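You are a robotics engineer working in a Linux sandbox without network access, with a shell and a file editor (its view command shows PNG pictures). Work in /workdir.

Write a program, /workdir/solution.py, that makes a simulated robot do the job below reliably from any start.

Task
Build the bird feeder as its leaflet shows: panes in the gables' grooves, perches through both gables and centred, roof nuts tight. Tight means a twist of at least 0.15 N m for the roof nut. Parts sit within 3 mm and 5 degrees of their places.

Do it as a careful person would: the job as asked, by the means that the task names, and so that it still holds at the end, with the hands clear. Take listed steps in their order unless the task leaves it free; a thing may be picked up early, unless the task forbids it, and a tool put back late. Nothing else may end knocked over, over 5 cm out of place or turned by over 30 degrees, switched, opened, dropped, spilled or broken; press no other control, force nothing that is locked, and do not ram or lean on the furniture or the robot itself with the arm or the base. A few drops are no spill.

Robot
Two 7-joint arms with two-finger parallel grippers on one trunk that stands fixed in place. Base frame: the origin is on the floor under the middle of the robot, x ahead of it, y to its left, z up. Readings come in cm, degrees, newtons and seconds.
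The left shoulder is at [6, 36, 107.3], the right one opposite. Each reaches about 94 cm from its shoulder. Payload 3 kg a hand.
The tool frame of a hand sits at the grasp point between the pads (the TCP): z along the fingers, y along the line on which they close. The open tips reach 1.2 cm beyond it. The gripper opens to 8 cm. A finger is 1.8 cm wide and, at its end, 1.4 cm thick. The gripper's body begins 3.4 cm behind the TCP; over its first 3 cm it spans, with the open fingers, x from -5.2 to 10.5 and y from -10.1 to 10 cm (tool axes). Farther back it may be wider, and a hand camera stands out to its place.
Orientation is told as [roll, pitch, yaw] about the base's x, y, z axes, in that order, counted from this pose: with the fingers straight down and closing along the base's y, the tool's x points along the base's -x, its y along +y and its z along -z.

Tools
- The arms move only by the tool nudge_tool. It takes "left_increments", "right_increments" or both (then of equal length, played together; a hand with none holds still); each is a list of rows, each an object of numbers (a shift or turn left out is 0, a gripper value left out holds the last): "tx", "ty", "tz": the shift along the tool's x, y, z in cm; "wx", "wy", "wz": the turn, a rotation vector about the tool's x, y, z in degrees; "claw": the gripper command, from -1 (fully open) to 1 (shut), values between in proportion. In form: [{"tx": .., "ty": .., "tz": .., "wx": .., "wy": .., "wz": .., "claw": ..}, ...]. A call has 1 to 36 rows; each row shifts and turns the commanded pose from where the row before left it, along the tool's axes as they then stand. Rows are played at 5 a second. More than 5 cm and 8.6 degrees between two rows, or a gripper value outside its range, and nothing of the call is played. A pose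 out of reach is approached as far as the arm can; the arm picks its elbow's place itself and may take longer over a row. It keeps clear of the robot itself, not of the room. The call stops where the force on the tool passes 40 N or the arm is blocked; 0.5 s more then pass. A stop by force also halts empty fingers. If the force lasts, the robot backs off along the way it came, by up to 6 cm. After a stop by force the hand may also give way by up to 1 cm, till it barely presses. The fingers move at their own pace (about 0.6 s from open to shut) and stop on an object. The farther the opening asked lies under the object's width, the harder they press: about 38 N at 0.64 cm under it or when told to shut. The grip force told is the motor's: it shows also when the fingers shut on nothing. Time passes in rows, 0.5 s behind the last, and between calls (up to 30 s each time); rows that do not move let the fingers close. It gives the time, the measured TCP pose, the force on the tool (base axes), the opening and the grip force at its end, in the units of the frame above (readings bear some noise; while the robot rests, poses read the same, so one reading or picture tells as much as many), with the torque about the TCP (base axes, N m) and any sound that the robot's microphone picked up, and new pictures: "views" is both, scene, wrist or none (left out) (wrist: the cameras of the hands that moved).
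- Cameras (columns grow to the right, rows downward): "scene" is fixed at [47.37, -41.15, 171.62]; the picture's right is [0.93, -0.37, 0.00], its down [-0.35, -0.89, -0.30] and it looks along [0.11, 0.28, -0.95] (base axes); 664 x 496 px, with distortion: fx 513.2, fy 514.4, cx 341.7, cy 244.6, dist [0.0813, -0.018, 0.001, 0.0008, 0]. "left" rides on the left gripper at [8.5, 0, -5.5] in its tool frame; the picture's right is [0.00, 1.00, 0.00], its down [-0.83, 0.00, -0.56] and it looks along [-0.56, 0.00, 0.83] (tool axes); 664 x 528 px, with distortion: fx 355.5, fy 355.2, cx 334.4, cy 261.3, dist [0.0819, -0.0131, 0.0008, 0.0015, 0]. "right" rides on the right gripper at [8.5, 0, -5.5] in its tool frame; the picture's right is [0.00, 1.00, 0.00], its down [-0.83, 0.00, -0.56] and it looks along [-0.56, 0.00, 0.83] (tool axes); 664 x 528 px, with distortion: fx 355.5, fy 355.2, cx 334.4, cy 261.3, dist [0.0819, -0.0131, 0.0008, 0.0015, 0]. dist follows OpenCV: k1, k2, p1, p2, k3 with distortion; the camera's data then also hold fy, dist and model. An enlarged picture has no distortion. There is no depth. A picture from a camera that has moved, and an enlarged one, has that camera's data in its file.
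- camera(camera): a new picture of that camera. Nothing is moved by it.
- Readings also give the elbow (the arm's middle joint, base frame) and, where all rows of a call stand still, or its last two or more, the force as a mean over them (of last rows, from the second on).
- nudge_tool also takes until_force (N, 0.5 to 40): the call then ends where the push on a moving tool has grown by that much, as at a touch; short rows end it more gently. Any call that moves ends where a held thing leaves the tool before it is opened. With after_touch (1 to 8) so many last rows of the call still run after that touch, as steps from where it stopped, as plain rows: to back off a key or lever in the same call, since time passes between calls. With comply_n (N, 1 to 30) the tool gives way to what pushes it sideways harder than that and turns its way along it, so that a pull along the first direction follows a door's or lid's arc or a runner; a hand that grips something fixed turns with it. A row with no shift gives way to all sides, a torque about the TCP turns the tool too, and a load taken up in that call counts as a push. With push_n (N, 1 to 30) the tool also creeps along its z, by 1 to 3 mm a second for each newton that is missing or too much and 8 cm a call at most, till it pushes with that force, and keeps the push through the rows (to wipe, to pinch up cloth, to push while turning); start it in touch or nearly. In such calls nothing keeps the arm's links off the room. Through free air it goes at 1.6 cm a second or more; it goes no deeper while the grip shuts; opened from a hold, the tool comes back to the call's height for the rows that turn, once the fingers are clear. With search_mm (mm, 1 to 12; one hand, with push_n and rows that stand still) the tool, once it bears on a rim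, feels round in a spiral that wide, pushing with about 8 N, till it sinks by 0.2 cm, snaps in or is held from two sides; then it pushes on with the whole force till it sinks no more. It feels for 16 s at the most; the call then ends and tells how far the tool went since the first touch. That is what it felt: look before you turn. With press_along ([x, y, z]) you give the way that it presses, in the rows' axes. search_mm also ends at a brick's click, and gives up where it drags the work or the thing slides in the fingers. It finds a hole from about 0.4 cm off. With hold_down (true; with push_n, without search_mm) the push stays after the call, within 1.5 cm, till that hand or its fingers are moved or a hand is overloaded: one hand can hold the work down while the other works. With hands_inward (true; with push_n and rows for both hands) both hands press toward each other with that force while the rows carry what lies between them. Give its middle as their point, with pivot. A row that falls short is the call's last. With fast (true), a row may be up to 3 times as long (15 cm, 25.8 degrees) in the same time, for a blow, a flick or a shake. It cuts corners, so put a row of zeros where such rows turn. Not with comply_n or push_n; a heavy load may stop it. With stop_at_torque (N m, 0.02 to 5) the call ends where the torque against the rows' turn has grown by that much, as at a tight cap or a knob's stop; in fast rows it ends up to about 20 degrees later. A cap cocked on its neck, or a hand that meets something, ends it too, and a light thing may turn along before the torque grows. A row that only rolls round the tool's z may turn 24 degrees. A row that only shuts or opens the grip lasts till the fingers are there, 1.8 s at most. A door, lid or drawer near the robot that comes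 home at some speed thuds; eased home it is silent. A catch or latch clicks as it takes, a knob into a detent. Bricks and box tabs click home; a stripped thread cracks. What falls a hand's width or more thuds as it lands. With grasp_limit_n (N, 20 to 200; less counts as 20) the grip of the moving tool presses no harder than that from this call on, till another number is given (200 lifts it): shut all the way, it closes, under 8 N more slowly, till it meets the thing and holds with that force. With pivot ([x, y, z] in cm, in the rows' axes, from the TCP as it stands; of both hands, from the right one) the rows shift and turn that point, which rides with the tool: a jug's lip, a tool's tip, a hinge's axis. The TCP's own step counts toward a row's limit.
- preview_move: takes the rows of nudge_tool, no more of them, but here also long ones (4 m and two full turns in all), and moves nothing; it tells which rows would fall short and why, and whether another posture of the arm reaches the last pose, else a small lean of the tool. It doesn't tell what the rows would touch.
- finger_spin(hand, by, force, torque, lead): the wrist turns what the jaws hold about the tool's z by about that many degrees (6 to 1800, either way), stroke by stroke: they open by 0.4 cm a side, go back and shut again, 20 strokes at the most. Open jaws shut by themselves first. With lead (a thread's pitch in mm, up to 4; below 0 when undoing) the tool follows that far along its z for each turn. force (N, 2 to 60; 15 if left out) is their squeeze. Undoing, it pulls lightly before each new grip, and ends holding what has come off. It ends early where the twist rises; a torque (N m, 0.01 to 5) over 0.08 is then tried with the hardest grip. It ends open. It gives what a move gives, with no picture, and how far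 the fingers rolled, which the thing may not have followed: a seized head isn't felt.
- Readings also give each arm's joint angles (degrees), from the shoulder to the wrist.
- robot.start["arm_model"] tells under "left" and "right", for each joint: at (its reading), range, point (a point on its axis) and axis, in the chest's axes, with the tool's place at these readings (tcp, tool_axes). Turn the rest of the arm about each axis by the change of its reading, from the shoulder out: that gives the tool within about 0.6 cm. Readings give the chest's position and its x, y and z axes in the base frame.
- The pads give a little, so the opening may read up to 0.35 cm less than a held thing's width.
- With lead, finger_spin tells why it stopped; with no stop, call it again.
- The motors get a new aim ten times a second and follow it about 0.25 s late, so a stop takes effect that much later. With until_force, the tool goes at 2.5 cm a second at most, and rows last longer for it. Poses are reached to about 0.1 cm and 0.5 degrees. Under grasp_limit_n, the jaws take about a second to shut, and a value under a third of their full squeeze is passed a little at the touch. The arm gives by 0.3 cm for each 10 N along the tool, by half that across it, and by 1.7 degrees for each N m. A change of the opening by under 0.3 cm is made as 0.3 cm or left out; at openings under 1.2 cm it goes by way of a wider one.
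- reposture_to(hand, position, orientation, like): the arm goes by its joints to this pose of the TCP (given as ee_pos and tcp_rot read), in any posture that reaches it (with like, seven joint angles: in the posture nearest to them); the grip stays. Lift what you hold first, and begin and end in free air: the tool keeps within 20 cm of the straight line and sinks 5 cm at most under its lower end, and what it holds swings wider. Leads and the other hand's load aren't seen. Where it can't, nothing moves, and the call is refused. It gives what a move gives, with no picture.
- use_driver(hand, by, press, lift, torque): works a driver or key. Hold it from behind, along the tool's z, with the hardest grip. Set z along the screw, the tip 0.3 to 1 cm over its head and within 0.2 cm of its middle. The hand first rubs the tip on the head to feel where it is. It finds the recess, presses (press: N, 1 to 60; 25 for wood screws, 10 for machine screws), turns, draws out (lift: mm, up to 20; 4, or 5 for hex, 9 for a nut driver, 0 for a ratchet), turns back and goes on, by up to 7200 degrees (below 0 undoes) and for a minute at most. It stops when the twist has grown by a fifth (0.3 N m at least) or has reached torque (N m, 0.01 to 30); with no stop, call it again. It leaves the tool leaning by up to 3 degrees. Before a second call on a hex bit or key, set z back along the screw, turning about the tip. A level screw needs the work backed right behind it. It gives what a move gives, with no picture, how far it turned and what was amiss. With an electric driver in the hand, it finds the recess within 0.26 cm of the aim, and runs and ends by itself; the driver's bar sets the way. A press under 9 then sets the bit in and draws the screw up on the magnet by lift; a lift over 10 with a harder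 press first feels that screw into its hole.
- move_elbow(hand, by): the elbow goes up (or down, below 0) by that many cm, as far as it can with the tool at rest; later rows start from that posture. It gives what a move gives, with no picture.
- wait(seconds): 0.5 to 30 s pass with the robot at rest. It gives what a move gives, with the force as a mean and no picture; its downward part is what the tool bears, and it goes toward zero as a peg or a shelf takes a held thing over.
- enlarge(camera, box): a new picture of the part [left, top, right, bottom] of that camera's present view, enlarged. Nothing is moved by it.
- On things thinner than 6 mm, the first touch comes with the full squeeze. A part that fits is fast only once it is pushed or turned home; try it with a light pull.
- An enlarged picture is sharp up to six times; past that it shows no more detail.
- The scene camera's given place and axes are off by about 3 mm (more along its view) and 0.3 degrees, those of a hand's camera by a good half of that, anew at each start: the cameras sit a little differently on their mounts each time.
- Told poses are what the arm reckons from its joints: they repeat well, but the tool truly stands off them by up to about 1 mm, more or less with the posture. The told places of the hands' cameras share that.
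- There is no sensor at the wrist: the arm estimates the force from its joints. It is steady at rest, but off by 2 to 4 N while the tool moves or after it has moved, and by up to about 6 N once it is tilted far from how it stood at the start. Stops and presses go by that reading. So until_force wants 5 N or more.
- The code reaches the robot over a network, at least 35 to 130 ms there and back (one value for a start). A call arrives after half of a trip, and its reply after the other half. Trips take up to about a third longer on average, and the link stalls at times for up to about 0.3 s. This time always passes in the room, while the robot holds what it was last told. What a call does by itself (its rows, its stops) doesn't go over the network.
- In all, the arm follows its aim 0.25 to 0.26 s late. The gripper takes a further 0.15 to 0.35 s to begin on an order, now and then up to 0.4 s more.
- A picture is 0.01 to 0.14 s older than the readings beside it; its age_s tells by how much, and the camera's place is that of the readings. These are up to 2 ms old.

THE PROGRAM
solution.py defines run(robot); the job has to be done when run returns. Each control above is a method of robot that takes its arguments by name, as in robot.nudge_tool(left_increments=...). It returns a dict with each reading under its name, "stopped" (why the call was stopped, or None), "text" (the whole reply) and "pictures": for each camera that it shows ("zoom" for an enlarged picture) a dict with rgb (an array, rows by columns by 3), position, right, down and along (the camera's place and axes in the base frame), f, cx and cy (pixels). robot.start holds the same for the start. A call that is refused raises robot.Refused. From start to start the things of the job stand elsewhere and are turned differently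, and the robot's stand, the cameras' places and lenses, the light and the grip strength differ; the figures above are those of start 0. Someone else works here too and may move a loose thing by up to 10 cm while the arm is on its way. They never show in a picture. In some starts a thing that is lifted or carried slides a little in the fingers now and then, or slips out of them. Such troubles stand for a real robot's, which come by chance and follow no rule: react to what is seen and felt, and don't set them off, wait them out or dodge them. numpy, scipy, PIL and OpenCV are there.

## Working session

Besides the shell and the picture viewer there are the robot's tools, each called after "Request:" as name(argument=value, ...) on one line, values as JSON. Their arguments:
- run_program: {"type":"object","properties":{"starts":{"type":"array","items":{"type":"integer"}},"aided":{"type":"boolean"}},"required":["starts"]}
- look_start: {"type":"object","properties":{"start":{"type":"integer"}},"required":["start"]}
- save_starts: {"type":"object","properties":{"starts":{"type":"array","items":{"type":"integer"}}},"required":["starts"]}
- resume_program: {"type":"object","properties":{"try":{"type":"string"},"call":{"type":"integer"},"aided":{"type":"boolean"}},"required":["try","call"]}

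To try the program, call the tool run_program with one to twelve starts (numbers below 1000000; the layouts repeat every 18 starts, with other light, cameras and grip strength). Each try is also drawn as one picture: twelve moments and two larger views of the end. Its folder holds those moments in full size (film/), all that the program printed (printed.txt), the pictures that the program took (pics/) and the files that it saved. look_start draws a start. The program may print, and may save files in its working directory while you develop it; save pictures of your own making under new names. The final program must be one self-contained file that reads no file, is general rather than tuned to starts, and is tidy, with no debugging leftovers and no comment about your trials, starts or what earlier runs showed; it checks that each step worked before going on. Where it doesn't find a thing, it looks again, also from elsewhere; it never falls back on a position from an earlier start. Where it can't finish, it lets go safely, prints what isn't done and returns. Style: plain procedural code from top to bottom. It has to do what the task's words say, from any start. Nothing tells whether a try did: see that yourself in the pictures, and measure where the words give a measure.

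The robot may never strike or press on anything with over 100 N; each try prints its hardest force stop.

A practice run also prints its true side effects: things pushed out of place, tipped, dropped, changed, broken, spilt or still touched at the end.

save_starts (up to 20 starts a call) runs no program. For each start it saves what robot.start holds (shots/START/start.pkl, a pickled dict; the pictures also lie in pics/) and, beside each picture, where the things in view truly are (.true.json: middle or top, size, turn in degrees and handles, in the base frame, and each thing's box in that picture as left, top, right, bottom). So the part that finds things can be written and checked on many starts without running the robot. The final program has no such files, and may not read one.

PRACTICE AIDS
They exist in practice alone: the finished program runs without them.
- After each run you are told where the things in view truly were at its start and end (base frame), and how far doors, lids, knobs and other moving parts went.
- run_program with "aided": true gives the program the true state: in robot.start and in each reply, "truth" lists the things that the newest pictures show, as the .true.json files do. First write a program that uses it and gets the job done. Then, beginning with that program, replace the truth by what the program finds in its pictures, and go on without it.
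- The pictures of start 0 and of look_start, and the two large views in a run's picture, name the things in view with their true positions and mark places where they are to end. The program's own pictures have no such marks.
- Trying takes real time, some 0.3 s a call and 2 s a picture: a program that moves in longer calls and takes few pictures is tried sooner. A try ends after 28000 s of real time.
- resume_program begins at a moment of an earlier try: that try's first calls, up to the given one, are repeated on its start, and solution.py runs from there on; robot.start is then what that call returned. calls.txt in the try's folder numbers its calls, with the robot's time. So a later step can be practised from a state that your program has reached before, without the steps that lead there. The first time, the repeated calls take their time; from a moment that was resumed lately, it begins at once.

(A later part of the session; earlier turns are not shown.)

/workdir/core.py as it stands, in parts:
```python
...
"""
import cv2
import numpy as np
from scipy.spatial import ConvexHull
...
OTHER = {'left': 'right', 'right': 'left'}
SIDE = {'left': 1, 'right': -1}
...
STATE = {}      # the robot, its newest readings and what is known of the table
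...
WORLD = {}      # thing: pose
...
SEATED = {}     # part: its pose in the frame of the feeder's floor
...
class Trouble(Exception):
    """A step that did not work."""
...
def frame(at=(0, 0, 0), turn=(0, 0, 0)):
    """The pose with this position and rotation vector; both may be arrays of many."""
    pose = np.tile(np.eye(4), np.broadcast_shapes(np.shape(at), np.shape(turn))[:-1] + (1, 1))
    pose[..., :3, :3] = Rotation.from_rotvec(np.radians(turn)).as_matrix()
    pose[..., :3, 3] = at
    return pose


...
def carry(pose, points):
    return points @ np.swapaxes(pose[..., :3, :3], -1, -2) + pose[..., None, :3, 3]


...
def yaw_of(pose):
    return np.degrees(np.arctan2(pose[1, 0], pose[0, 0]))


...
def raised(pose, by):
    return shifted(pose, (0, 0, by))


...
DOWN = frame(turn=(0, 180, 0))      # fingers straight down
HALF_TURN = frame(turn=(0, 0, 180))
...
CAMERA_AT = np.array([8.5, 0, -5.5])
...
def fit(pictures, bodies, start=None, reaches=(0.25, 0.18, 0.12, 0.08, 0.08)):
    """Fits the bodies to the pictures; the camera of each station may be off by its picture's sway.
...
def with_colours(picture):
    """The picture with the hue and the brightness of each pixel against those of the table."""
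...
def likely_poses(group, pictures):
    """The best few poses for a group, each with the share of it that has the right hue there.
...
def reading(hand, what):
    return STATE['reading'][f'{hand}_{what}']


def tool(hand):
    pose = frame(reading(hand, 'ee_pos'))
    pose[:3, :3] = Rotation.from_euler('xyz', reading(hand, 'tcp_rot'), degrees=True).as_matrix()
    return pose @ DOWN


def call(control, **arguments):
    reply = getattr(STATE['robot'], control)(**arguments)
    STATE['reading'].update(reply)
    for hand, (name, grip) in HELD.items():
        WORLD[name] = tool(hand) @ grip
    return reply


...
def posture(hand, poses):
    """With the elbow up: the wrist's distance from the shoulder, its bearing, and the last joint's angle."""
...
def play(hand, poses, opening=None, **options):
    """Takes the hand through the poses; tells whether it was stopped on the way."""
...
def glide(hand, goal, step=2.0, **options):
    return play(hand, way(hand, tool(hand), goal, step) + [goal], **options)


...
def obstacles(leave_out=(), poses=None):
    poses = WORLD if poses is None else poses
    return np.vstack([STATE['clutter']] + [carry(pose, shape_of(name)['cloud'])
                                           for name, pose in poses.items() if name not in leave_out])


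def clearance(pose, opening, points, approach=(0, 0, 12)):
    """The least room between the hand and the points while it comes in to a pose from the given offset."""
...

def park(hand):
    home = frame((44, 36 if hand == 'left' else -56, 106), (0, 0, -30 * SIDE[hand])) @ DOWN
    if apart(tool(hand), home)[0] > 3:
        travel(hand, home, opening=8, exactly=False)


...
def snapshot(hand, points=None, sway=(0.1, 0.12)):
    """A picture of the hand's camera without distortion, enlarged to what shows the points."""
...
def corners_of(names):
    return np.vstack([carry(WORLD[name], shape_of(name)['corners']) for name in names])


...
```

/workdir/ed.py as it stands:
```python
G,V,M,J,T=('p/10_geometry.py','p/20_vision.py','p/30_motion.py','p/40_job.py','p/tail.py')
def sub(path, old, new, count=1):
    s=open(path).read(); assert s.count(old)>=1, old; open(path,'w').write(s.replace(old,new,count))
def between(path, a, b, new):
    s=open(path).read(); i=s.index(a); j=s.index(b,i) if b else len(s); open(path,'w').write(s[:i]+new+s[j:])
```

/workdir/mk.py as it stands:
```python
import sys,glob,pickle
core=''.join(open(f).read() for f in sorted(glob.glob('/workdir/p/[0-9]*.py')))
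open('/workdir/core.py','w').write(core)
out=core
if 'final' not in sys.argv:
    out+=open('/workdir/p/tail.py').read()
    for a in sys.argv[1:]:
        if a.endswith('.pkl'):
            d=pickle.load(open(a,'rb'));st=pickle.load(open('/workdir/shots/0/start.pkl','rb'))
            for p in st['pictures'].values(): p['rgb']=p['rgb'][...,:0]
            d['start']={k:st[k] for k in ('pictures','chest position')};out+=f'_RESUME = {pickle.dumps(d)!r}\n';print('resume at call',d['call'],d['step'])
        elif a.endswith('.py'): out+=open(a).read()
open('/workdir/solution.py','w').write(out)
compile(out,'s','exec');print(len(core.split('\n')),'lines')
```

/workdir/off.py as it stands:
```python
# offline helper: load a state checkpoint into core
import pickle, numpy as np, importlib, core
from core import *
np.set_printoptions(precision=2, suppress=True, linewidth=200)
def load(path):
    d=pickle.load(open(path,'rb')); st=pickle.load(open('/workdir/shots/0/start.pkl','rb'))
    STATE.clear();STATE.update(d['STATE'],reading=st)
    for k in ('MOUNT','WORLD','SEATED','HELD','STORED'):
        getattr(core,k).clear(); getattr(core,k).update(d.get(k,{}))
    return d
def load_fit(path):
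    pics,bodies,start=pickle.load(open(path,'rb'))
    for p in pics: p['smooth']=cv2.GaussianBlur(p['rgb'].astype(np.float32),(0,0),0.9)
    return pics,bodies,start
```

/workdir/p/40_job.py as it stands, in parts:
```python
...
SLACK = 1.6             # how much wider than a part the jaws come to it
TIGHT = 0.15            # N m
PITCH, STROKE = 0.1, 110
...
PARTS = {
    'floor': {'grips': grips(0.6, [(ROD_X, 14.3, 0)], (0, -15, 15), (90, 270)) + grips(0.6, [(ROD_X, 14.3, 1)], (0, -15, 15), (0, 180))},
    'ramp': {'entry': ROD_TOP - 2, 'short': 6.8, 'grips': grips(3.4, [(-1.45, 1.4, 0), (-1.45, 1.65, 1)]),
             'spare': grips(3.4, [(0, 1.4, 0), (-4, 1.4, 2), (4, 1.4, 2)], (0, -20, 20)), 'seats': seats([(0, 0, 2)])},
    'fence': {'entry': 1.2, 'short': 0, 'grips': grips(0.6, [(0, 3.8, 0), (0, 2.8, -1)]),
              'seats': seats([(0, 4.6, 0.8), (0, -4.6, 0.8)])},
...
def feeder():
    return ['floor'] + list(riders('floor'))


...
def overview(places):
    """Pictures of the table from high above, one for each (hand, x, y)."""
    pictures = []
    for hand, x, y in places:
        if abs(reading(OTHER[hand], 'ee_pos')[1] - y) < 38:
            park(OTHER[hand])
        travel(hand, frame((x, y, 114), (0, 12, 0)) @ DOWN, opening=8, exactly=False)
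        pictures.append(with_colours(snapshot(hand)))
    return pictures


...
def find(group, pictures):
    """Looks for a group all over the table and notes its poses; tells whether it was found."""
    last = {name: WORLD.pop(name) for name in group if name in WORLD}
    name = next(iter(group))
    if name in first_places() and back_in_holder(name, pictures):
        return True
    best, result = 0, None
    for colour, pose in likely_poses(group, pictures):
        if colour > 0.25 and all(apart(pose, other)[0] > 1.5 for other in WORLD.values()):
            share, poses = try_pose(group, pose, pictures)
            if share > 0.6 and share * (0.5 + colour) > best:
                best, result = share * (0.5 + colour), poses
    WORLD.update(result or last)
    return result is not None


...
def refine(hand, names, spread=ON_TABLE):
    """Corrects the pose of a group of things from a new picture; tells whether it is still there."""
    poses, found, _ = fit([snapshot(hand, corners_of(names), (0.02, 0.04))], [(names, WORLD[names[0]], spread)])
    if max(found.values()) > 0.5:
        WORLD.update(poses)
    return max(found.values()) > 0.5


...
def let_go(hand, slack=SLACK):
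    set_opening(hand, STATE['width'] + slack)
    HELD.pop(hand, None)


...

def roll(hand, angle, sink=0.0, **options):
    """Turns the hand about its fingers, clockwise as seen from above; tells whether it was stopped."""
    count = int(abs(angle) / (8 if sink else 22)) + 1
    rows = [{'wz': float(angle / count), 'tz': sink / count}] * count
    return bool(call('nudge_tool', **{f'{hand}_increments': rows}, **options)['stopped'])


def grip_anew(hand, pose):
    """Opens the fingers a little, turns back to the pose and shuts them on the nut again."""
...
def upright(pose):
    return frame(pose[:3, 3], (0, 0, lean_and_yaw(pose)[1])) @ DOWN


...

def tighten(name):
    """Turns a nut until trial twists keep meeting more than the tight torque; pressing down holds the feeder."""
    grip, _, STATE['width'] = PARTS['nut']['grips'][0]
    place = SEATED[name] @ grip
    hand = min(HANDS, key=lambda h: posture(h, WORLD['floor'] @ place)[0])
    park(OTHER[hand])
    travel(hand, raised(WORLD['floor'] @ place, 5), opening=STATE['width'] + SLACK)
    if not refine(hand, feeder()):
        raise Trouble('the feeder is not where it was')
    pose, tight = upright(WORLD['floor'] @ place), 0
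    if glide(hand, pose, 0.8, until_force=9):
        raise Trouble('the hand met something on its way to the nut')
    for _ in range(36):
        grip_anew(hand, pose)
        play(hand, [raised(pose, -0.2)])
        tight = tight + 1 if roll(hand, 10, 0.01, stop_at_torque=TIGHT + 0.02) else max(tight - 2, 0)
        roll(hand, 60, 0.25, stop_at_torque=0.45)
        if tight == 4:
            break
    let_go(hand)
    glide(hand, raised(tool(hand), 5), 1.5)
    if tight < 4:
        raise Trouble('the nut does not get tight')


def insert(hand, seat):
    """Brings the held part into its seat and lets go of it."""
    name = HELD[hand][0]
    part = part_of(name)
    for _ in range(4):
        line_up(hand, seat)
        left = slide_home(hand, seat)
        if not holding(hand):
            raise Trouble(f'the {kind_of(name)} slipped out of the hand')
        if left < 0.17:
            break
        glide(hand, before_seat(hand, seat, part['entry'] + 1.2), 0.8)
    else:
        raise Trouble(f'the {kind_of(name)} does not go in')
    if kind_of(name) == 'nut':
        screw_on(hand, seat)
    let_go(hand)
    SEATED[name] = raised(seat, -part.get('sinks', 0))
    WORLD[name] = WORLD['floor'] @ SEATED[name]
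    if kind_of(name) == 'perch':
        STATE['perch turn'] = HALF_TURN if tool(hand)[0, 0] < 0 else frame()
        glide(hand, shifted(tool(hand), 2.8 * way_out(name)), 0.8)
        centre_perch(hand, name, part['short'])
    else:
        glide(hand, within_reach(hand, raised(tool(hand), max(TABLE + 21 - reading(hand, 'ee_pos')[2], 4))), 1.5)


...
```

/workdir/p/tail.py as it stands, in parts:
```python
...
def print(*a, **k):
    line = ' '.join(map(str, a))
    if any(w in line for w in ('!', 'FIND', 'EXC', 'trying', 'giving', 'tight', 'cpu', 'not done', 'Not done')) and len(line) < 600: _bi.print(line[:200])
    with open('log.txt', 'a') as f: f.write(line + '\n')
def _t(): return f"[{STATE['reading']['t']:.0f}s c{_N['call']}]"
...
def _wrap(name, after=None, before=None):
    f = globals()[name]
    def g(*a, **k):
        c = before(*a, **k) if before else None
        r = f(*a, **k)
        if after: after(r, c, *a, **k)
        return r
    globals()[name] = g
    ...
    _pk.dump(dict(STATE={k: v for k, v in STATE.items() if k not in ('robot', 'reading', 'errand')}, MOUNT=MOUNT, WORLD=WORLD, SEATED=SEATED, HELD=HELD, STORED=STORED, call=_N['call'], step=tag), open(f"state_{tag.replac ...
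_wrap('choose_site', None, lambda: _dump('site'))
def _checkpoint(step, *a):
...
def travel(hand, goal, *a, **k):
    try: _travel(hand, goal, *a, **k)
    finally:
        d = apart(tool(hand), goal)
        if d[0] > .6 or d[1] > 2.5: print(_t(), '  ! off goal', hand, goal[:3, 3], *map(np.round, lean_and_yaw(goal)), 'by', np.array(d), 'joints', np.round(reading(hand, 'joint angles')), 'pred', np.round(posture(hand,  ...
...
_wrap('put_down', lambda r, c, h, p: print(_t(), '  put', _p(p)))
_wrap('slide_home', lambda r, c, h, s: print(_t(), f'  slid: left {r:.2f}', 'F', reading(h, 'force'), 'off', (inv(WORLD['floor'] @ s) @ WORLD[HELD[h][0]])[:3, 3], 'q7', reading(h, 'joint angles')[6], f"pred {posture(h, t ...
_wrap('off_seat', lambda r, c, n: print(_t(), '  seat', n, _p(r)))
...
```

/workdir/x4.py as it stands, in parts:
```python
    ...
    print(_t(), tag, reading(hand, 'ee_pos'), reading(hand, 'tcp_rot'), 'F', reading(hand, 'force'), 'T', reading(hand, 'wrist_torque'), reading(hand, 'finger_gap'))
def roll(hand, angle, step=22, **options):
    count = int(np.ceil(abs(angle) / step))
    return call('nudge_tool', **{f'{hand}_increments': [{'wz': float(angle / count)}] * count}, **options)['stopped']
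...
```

```bash
cd /workdir && for s in 65 71; do grep -A12 '== nut 1' runs/024_start$s/log.txt | grep -v 'cand' | cut -c1-200 | head -9; done; grep -A14 '== perch 2' runs/024_start65/log.txt | cut -c1-220; sed -n '535,545p' runs/024_start65/calls.txt | tr '\n' ';'; grep -h 'took' runs/02[1-4]*/log.txt | awk '{print FILENAME,$NF}' | uniq -w 3 | head -0; for d in runs/02[1-4]*; do echo -n "$d $(grep -m1 took $d/log.txt | awk '{print $NF}'); "; done
```

```text
[1084s c432] == nut 1
[1096s c436] take nut 1 right cost 0.1 grip [0.  0.  1.9] lean/yaw [-0.  0.  0.] 76.0 stretch/q7 [ 56.3 -72.7]
[1106s c439]   fit59 nut 1 q0.90 d[-0.08 -0.01  0.02] [ 0.01 -0.   -0.02] sway 0.01/0.00
[1120s c446]   took nut 1 gap 2.12 33.0
[1128s c450]   fit60 nut 1 q0.88 d[-0.   -0.01 -0.09] [-0.   -0.27 -0.  ] | floor q0.83 d[-0.03  0.03  0.02] [-0.02  0.03 -0.08] sway 0.02/0.01 0.14/0.04
[1135s c453]   slid: left -0.25 F [1.8, -0.5, -0.5] off [-0.01  0.   -0.25] q7 -72.9 pred -38
[1265s c535]   fit61 floor q0.17 d[-0.01 -0.02 -0.01] [ 0.05  0.04 -0.81] sway 0.01/0.01
[1358s c601]   tight ----------------.-.-.-.-.-T-T-T-T-
[1366s c605]   fit62 floor q0.10 d[-0.2  -0.44 -0.04] [-0.04  0.05  5.92] sway 0.08/0.10 0.12/0.04
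[1005s c387] == nut 1
[1016s c391] take nut 1 right cost 0.3 grip [0.  0.  1.9] lean/yaw [ 0. -0.  0.] 80.0 stretch/q7 [ 50.4 -68.2]
[1028s c394]   fit56 nut 1 q0.90 d[0.06 0.12 0.02] [ 0.01 -0.    0.01] sway 0.01/0.00
[1036s c398]   took nut 1 gap 2.05 38.7
[1044s c402]   fit57 nut 1 q0.85 d[0.03 0.01 0.09] [ 0.03 -0.75 -0.  ] | floor q0.85 d[-0.02  0.08  0.  ] [ 0.03 -0.09  0.11] sway 0.00/0.01 0.07/0.20
[1049s c404]   slid: left -0.26 F [1.9, 2.8, 1.2] off [ 0.   -0.03 -0.26] q7 -25.2 pred -32
[1175s c486]   fit58 floor q0.33 d[ 0.07  0.05 -0.01] [-0.05  0.04 -0.72] sway 0.00/0.01
[1276s c559]   tight ----------------.-.-.-.-.-.-T-TST-T-
[1284s c563]   fit59 floor q0.07 d[ 0.09  0.42 -0.  ] [ 0.03 -0.07 -4.28] sway 0.05/0.06 0.19/0.07
[775s c293] == perch 2
[788s c297] take perch 2 right cost 2.4 grip [8.3 0.  0. ] lean/yaw [-0.  0.  0.] -95.0 stretch/q7 [46.9 95.8]
[800s c300]   fit43 perch 2 q0.99 d[0.04 0.03 0.05] [ 0.   -0.04 -0.08] sway 0.02/0.01
[810s c305]   took perch 2 gap 0.81 33.1
[822s c311]   fit44 perch 2 q0.91 d[ 0.02 -0.   -0.05] [-0.    0.15  0.07] | floor q0.78 d[ 0.01 -0.01  0.03] [0.13 0.01 0.01] sway 0.00/0.01 0.12/0.15 0.07/0.07
[840s c316]   slid: left -0.04 F [-0.2, -0.7, -0.7] off [ 2.56 -0.14 -0.01] q7 -45.4 pred -28
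[859s c326]   fit45 floor q0.75 d[-0.01  0.09  0.04] [-0.15 -0.04  0.06] sway 0.16/0.19 0.04/0.06
[859s c326]   fit46 perch 2 q0.70 d[-0.08 -0.    0.  ] [-0.   -0.13  0.11] | floor q0.78 d[ 0.   -0.02  0.  ] [-0.01 -0.   -0.02] sway 0.13/0.13 0.02/0.05
[859s c326]   seat perch 2 [-0.08 -0.02 -0.  ] [-0.01 -0.13  0.13]
[859s c326] == roof
[872s c330] take roof right cost 0.3 grip [0.  0.  5.3] lean/yaw [-0. -0. -0.] 85.0 stretch/q7 [ 66.8 -92.3]
[884s c333]   fit47 roof q1.00 d[0.08 0.07 0.1 ] [-0.01  0.08 -0.02] sway 0.04/0.01
[896s c339]   took roof gap 1.77 33.0
[905s c342]   ! None ['rm can: row 11 (row 11: the arm would meet the other arm; short by 3.4 cm and 3.0 degrees)'] ([52.18, 5.06, 116.2], 8.0, '-')
[905s c342]   ! off goal left [ 53.68  -0.6  117.9 ] [-1. -0. -0.] -60.0 by [6.1 4.7] joints [121. -15. -80. 107. -15.  76. -11.] pred [ 60. -37. -23.]
535 1264.9 s enlarge;536 1268.9 s nudge_tool;537 1269.9 s nudge_tool;538 1270.7 s nudge_tool;539 1271.7 s nudge_tool;540 1272.9 s nudge_tool;541 1273.7 s nudge_tool;542 1274.7 s nudge_tool;543 1278.1 s nudge_tool;544 1279.7 s nudge_tool;545 1281.1 s nudge_tool;runs/021_start38 21.2; runs/021_start39 29.0; runs/021_start41 30.8; runs/021_start42 38.9; runs/022_start40 21.7; runs/022_start47 25.7; runs/022_start52 35.5; runs/022_start53 ; runs/023_start40 21.7; runs/023_start47 26.1; runs/023_start52 36.3; runs/023_start53 41.8; runs/024_start58 26.5; runs/024_start65 32.9; runs/024_start70 36.0; runs/024_start71 38.8; 
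```

```bash
cd /workdir && cat > x5.py <<'E'

def assemble(steps):
    hand = 'right'; name = 'nut 1'
    seat = min([v[0] for v in PARTS['nut']['seats']], key=lambda s: np.linalg.norm((WORLD['floor'] @ s - tool(hand))[:2, 3]))
    SEATED[name] = raised(seat, -PARTS['nut']['sinks']); WORLD[name] = WORLD['floor'] @ SEATED[name]
    grip, _, STATE['width'] = PARTS['nut']['grips'][0]
    def yaw():
        poses, found, _ = fit([snapshot(hand, corners_of(feeder()), (0.02, 0.04))], [(feeder(), WORLD[name], (0.1, 0.1, 0.05, 0.1, 0.1, 12))])
        WORLD.update(poses); return f"{yaw_of(WORLD['floor']):.1f} q{found['roof']:.2f}"
    yaw(); glide(hand, upright(WORLD[name] @ grip), 0.8)
    for lim, press, ang in [(22, .2, 60)] * 7 + [(22, .2, 25), (22, 0, 25), (22, .5, 25), (26, .2, 25), (26, 0, 25), (26, .5, 25), (30, .2, 25), (30, .5, 25), (38, .5, 25), (38, .9, 25)]:
        pose = upright(WORLD[name] @ grip)
        call('nudge_tool', **{f'{hand}_increments': [{'claw': 0.25}]}, grasp_limit_n=lim)
        grip_anew(hand, pose)
        r0 = call('wait', seconds=0.5); t0, f0, g = r0[f'{hand}_wrist_torque'][2], r0[f'{hand}_force'][2], r0[f'{hand}_grasp_force']
        if press: play(hand, [raised(pose, -press)])
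        T = roll(hand, 10, 0.01, stop_at_torque=TIGHT + 0.02)
        t1 = reading(hand, 'wrist_torque')[2]
        roll(hand, ang, 0.1 * bool(press) + .001)
        r = call('wait', seconds=0.5)
        _bi.print(lim, press, ang, 'grip', g, 'T' if T else '.', f"t0 {t0:.2f} t1 {t1 - t0:.2f} t2 {r[f'{hand}_wrist_torque'][2] - t0:.2f} Fz {r[f'{hand}_force'][2] - f0:.1f}", 'yaw', yaw())
    let_go(hand); glide(hand, raised(tool(hand), 5))
def withdraw(): pass
E
python mk.py runs/024_start71/state_nut1.pkl x5.py
```

```text
resume at call 387 nut 1
1415 lines
```

Request:
resume_program(try="024_start71", call=486)

```text
start 71: the program ran to its end; ended at 1390 s after 189 calls; force stops 0; side effects: none; picture: runs/025_start71/film.png
truly, at the start (base frame, cm): feeder floor middle [72.4, -19.8, 82.3], turned -1.0 degrees; gable middle [77.6, 7.9, 80.6], turned 2.0 degrees; seed fence middle [58.9, 7.1, 76.2], turned -88.0 degrees; window pane middle [67.6, 7.5, 78.1], turned -88.0 degrees; perch middle [56.8, -39.5, 75.6], turned -83.0 degrees; gable middle [83.6, 8.1, 80.6], turned 2.0 degrees; seed fence middle [63.1, 7.3, 76.2], turned -88.0 degrees; window pane middle [72.2, 7.6, 78.1], turned -88.0 degrees; perch middle [61.0, -39.0, 75.6], turned -83.0 degrees; seed ramp middle [67.7, -36.6, 75.0], turned -91.0 degrees; roof middle [81.1, -38.0, 76.6], turned -90.0 degrees; hanger bar middle [68.9, -5.3, 76.0], turned 15.0 degrees; roof nut middle [86.9, -24.0, 74.9], turned -179.0 degrees; roof nut middle [54.3, 5.7, 74.9], turned 1.0 degrees; dowel rest middle [58.9, -39.2, 74.8], turned -83.0 degrees; board rack middle [71.3, 7.6, 75.5], turned -88.0 degrees
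truly, at the end (base frame, cm): feeder floor middle [69.2, -5.6, 82.3], turned -109.0 degrees; gable middle [67.0, -12.1, 80.8], turned -110.0 degrees; seed fence middle [73.5, -7.2, 76.4], turned -110.0 degrees; window pane middle [71.7, -6.6, 81.9], turned -109.0 degrees; perch middle [63.2, -3.5, 77.7], turned -109.0 degrees; gable middle [71.5, 0.7, 80.8], turned 71.0 degrees; seed fence middle [64.9, -4.1, 76.4], turned -110.0 degrees; window pane middle [66.8, -4.9, 81.9], turned -109.0 degrees; perch middle [75.2, -7.9, 77.7], turned -110.0 degrees; seed ramp middle [69.2, -5.7, 77.0], turned -109.0 degrees; roof middle [69.2, -5.6, 86.1], turned 70.0 degrees; hanger bar middle [69.2, -5.6, 90.8], turned 70.0 degrees; roof nut middle [67.8, -9.8, 90.5], turned 17.0 degrees; roof nut middle [70.9, -24.1, 74.9], turned 22.0 degrees; board rack middle [71.7, 10.0, 75.5], turned -95.0 degrees; feeder leaflet middle [100.9, -17.0, 87.3], turned -90.0 degrees
22 0.2 60 grip 18.5 . t0 0.01 t1 0.02 t2 0.00 Fz 4.4 yaw -0.0 q0.80
22 0.2 60 grip 18.9 . t0 -0.04 t1 -0.05 t2 -0.09 Fz 5.9 yaw -0.2 q0.90
22 0.2 60 grip 23.1 . t0 -0.06 t1 0.03 t2 0.06 Fz 3.6 yaw -0.4 q0.90
22 0.2 60 grip 23.6 . t0 -0.02 t1 0.02 t2 -0.03 Fz 4.9 yaw -0.8 q0.90
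22 0.2 60 grip 23.3 T t0 -0.12 t1 0.07 t2 0.07 Fz 4.0 yaw -0.9 q0.82
22 0.2 60 grip 19.5 . t0 -0.04 t1 0.04 t2 0.11 Fz 5.0 yaw -0.9 q0.92
22 0.2 60 grip 23.1 T t0 -0.14 t1 0.03 t2 0.14 Fz 2.2 yaw -26.0 q0.88
22 0.2 25 grip 18.7 T t0 -0.02 t1 0.00 t2 0.16 Fz 4.4 yaw -26.5 q0.87
22 0 25 grip 19.5 . t0 0.06 t1 -0.07 t2 -0.01 Fz 0.7 yaw -26.7 q0.86
22 0.5 25 grip 23.2 T t0 -0.13 t1 0.12 t2 0.19 Fz 1.2 yaw -26.6 q0.90
26 0.2 25 grip 23.2 T t0 0.03 t1 0.07 t2 -0.03 Fz 3.0 yaw -26.7 q0.92
26 0 25 grip 22.6 T t0 -0.02 t1 0.07 t2 -0.02 Fz -0.4 yaw -26.7 q0.91
26 0.5 25 grip 23.3 T t0 -0.08 t1 0.10 t2 0.06 Fz 3.2 yaw -26.7 q0.90
30 0.2 25 grip 26.7 T t0 -0.03 t1 0.05 t2 0.04 Fz 3.4 yaw -49.7 q0.96
30 0.5 25 grip 27.1 T t0 0.03 t1 -0.03 t2 0.15 Fz 3.3 yaw -67.9 q0.84
38 0.5 25 grip 39.3 T t0 0.07 t1 -0.10 t2 0.07 Fz 2.8 yaw -88.5 q0.91
38 0.9 25 grip 38.8 T t0 -0.08 t1 0.04 t2 0.09 Fz 1.7 yaw -109.6 q0.93
Not done None
cpu 15 end [1390s c576]
```

```bash
cd /workdir && python - <<'E'
from ed import *
between(J,"def tighten(","def insert(",'''def tighten(name):
    """Turns a nut until trial twists keep meeting more than the tight torque.

    The other hand stands its fingertips against the eave that would swing toward it.
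    """
    grip, _, STATE['width'] = PARTS['nut']['grips'][0]
    hand = 'right' if SEATED[name][0, 3] > 0 else 'left'
    helper, side, tight = OTHER[hand], -SIDE[hand], 0
    stop = WORLD['floor'] @ frame((-8 * side, 8.55 * side, 11.15), (-45 * side, 0, 0)) @ frame(turn=(0, 0, -90 * side)) @ DOWN
    park(hand)
    travel(helper, stop @ frame((0, 0, -3)), opening=0.8)
    glide(helper, stop, 0.6, until_force=6)
    travel(hand, raised(WORLD[name] @ grip, 5), opening=STATE['width'] + SLACK)
    if not refine(hand, feeder()):
        raise Trouble('the feeder is not where it was')
    pose = upright(WORLD[name] @ grip)
    if glide(hand, pose, 0.8, until_force=9):
        raise Trouble('the hand met something on its way to the nut')
    for _ in range(24):
        grip_anew(hand, pose)
        tight = tight + 1 if roll(hand, 10, 8, stop_at_torque=TIGHT + 0.02) else max(tight - 2, 0)
        roll(hand, 30 if tight > 1 else STROKE - 10, 8 if tight else 22, stop_at_torque=0.45)
        if tight == 5:
            break
    let_go(hand)
    glide(hand, raised(tool(hand), 5), 1.5)
    glide(helper, stop @ frame((0, 0, -8)))
    if tight < 5:
        raise Trouble('the nut does not get tight')


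''')
sub(J,'''def roll(hand, angle, sink=0.0, **options):''','''def roll(hand, angle, step=22, **options):''')
sub(J,'''    count = int(abs(angle) / (8 if sink else 22)) + 1
    rows = [{'wz': float(angle / count), 'tz': sink / count}] * count
''','''    count = int(abs(angle) / step) + 1
    rows = [{'wz': float(angle / count)}] * count
''')
sub(J,"""    for colour, pose in likely_poses(group, pictures):
""","""    for colour, pose in likely_poses(group, pictures):
        pose = pose @ HALF_TURN if name == 'floor' and pose[0, 0] < 0 else pose
""")
sub(J,"""        pictures.append(with_colours(snapshot(hand)))
""","""        raise_elbow(hand)
        pictures.append(with_colours(snapshot(hand)))
""")
sub(M,"def park(hand):",'''def raise_elbow(hand):
    """Brings an elbow that has wandered back over its arm; the hand has to be high in free air."""
    if abs(reading(hand, 'joint angles')[2]) > 30:
        with contextlib.suppress(STATE['robot'].Refused):
            call('reposture_to', hand=hand, position=reading(hand, 'ee_pos'), orientation=reading(hand, 'tcp_rot'),
                 like=[0, 10, 0, 100, 0, 65, 0])


def park(hand):''')
sub(G,"import cv2\n","import contextlib\n\nimport cv2\n")
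sub(T,"_wrap('choose_site'","_wrap('raise_elbow', lambda r, c, h: abs(c[2]) > 30 and print(_t(), '  elbow', h, np.round(c), np.round(reading(h, 'joint angles'))), lambda h: reading(h, 'joint angles'))\n_wrap('choose_site'")
sub(T,"'q7', reading(h, 'joint angles')[6]","'q', np.round(reading(h, 'joint angles'))")
E
python mk.py runs/024_start71/state_nut1.pkl; python - <<'E'
from off import *
load('runs/024_start71/state_nut1.pkl')
for side,h in ((1,'left'),(-1,'right')):
    stop = WORLD['floor'] @ frame((-8 * side, 8.55 * side, 11.15), (-45 * side, 0, 0)) @ frame(turn=(0, 0, -90 * side)) @ DOWN
    print(stop[:3], posture(h,stop), clearance(stop,0.8,obstacles(),(0,0,0)), carry(stop,CAMERA_AT[None]))
E
```

```text
resume at call 387 nut 1
1433 lines
[[-0.01  1.    0.01 54.88]
 [ 0.71  0.02 -0.71 -1.35]
 [-0.71  0.   -0.71 85.15]] (np.float64(50.00448177571812), np.float64(-32.37195924133674), np.float64(-131.97152176577183)) 0.3839191898578591 [[54.73  8.55 83.04]]
[[  0.01  -1.    -0.01  71.13]
 [ -0.71  -0.02   0.71 -18.21]
 [ -0.71  -0.    -0.71  85.17]] (np.float64(58.62116543333798), np.float64(6.3443909078892435), np.float64(-125.82193745690613)) 0.383919189857852 [[ 71.29 -28.1   83.05]]
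```

Request:
resume_program(try="024_start71", call=387)

```text
start 71: the program ran to its end; ended at 1920 s after 553 calls; force stops 0; side effects: none; picture: runs/026_start71/film.png
truly, at the start (base frame, cm): feeder floor middle [72.4, -19.8, 82.3], turned -1.0 degrees; gable middle [77.6, 7.9, 80.6], turned 2.0 degrees; seed fence middle [58.9, 7.1, 76.2], turned -88.0 degrees; window pane middle [67.6, 7.5, 78.1], turned -88.0 degrees; perch middle [56.8, -39.5, 75.6], turned -83.0 degrees; gable middle [83.6, 8.1, 80.6], turned 2.0 degrees; seed fence middle [63.1, 7.3, 76.2], turned -88.0 degrees; window pane middle [72.2, 7.6, 78.1], turned -88.0 degrees; perch middle [61.0, -39.0, 75.6], turned -83.0 degrees; seed ramp middle [67.7, -36.6, 75.0], turned -91.0 degrees; roof middle [81.1, -38.0, 76.6], turned -90.0 degrees; hanger bar middle [68.9, -5.3, 76.0], turned 15.0 degrees; roof nut middle [86.9, -24.0, 74.9], turned -179.0 degrees; roof nut middle [54.3, 5.7, 74.9], turned 1.0 degrees; dowel rest middle [58.9, -39.2, 74.8], turned -83.0 degrees; board rack middle [71.3, 7.6, 75.5], turned -88.0 degrees
truly, at the end (base frame, cm): feeder floor middle [60.1, -13.0, 82.3], turned -58.0 degrees; gable middle [63.8, -18.7, 80.8], turned -58.0 degrees; seed fence middle [64.0, -10.5, 76.4], turned -58.0 degrees; window pane middle [62.3, -11.5, 81.9], turned -57.0 degrees; perch middle [54.4, -15.9, 77.7], turned -58.0 degrees; gable middle [56.5, -7.2, 80.8], turned 122.0 degrees; seed fence middle [56.2, -15.4, 76.4], turned -58.0 degrees; window pane middle [57.9, -14.3, 81.9], turned -57.0 degrees; perch middle [65.4, -9.3, 77.7], turned -57.0 degrees; seed ramp middle [60.1, -12.9, 77.0], turned -58.0 degrees; roof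 middle [60.1, -13.0, 86.1], turned 123.0 degrees; hanger bar middle [60.1, -13.0, 90.8], turned 123.0 degrees; roof nut middle [62.5, -16.7, 90.5], turned 5.0 degrees; roof nut middle [57.8, -9.2, 90.5], turned 119.0 degrees; apricot jam jar middle [63.5, -58.0, 77.3], turned -86.0 degrees; strawberry jam jar middle [63.5, -66.7, 77.3], turned -96.0 degrees
the nut is not on its rod; trying again
the nut is not on its rod; trying again
the nut is not on its rod; trying again
[1471s c668]   tight ----------------.-.-.-.-TST-T-TSTST-T-T-TST-TSTST-TST-TS
the nut is not on its rod; trying again
the nut is not on its rod; trying again
[1903s c934]   tight ----------------T-.-.-.-.STST-TS.ST-T-TST-.ST-TSTSTSTSTS
Not done []
cpu 45 end [1920s c940]
```

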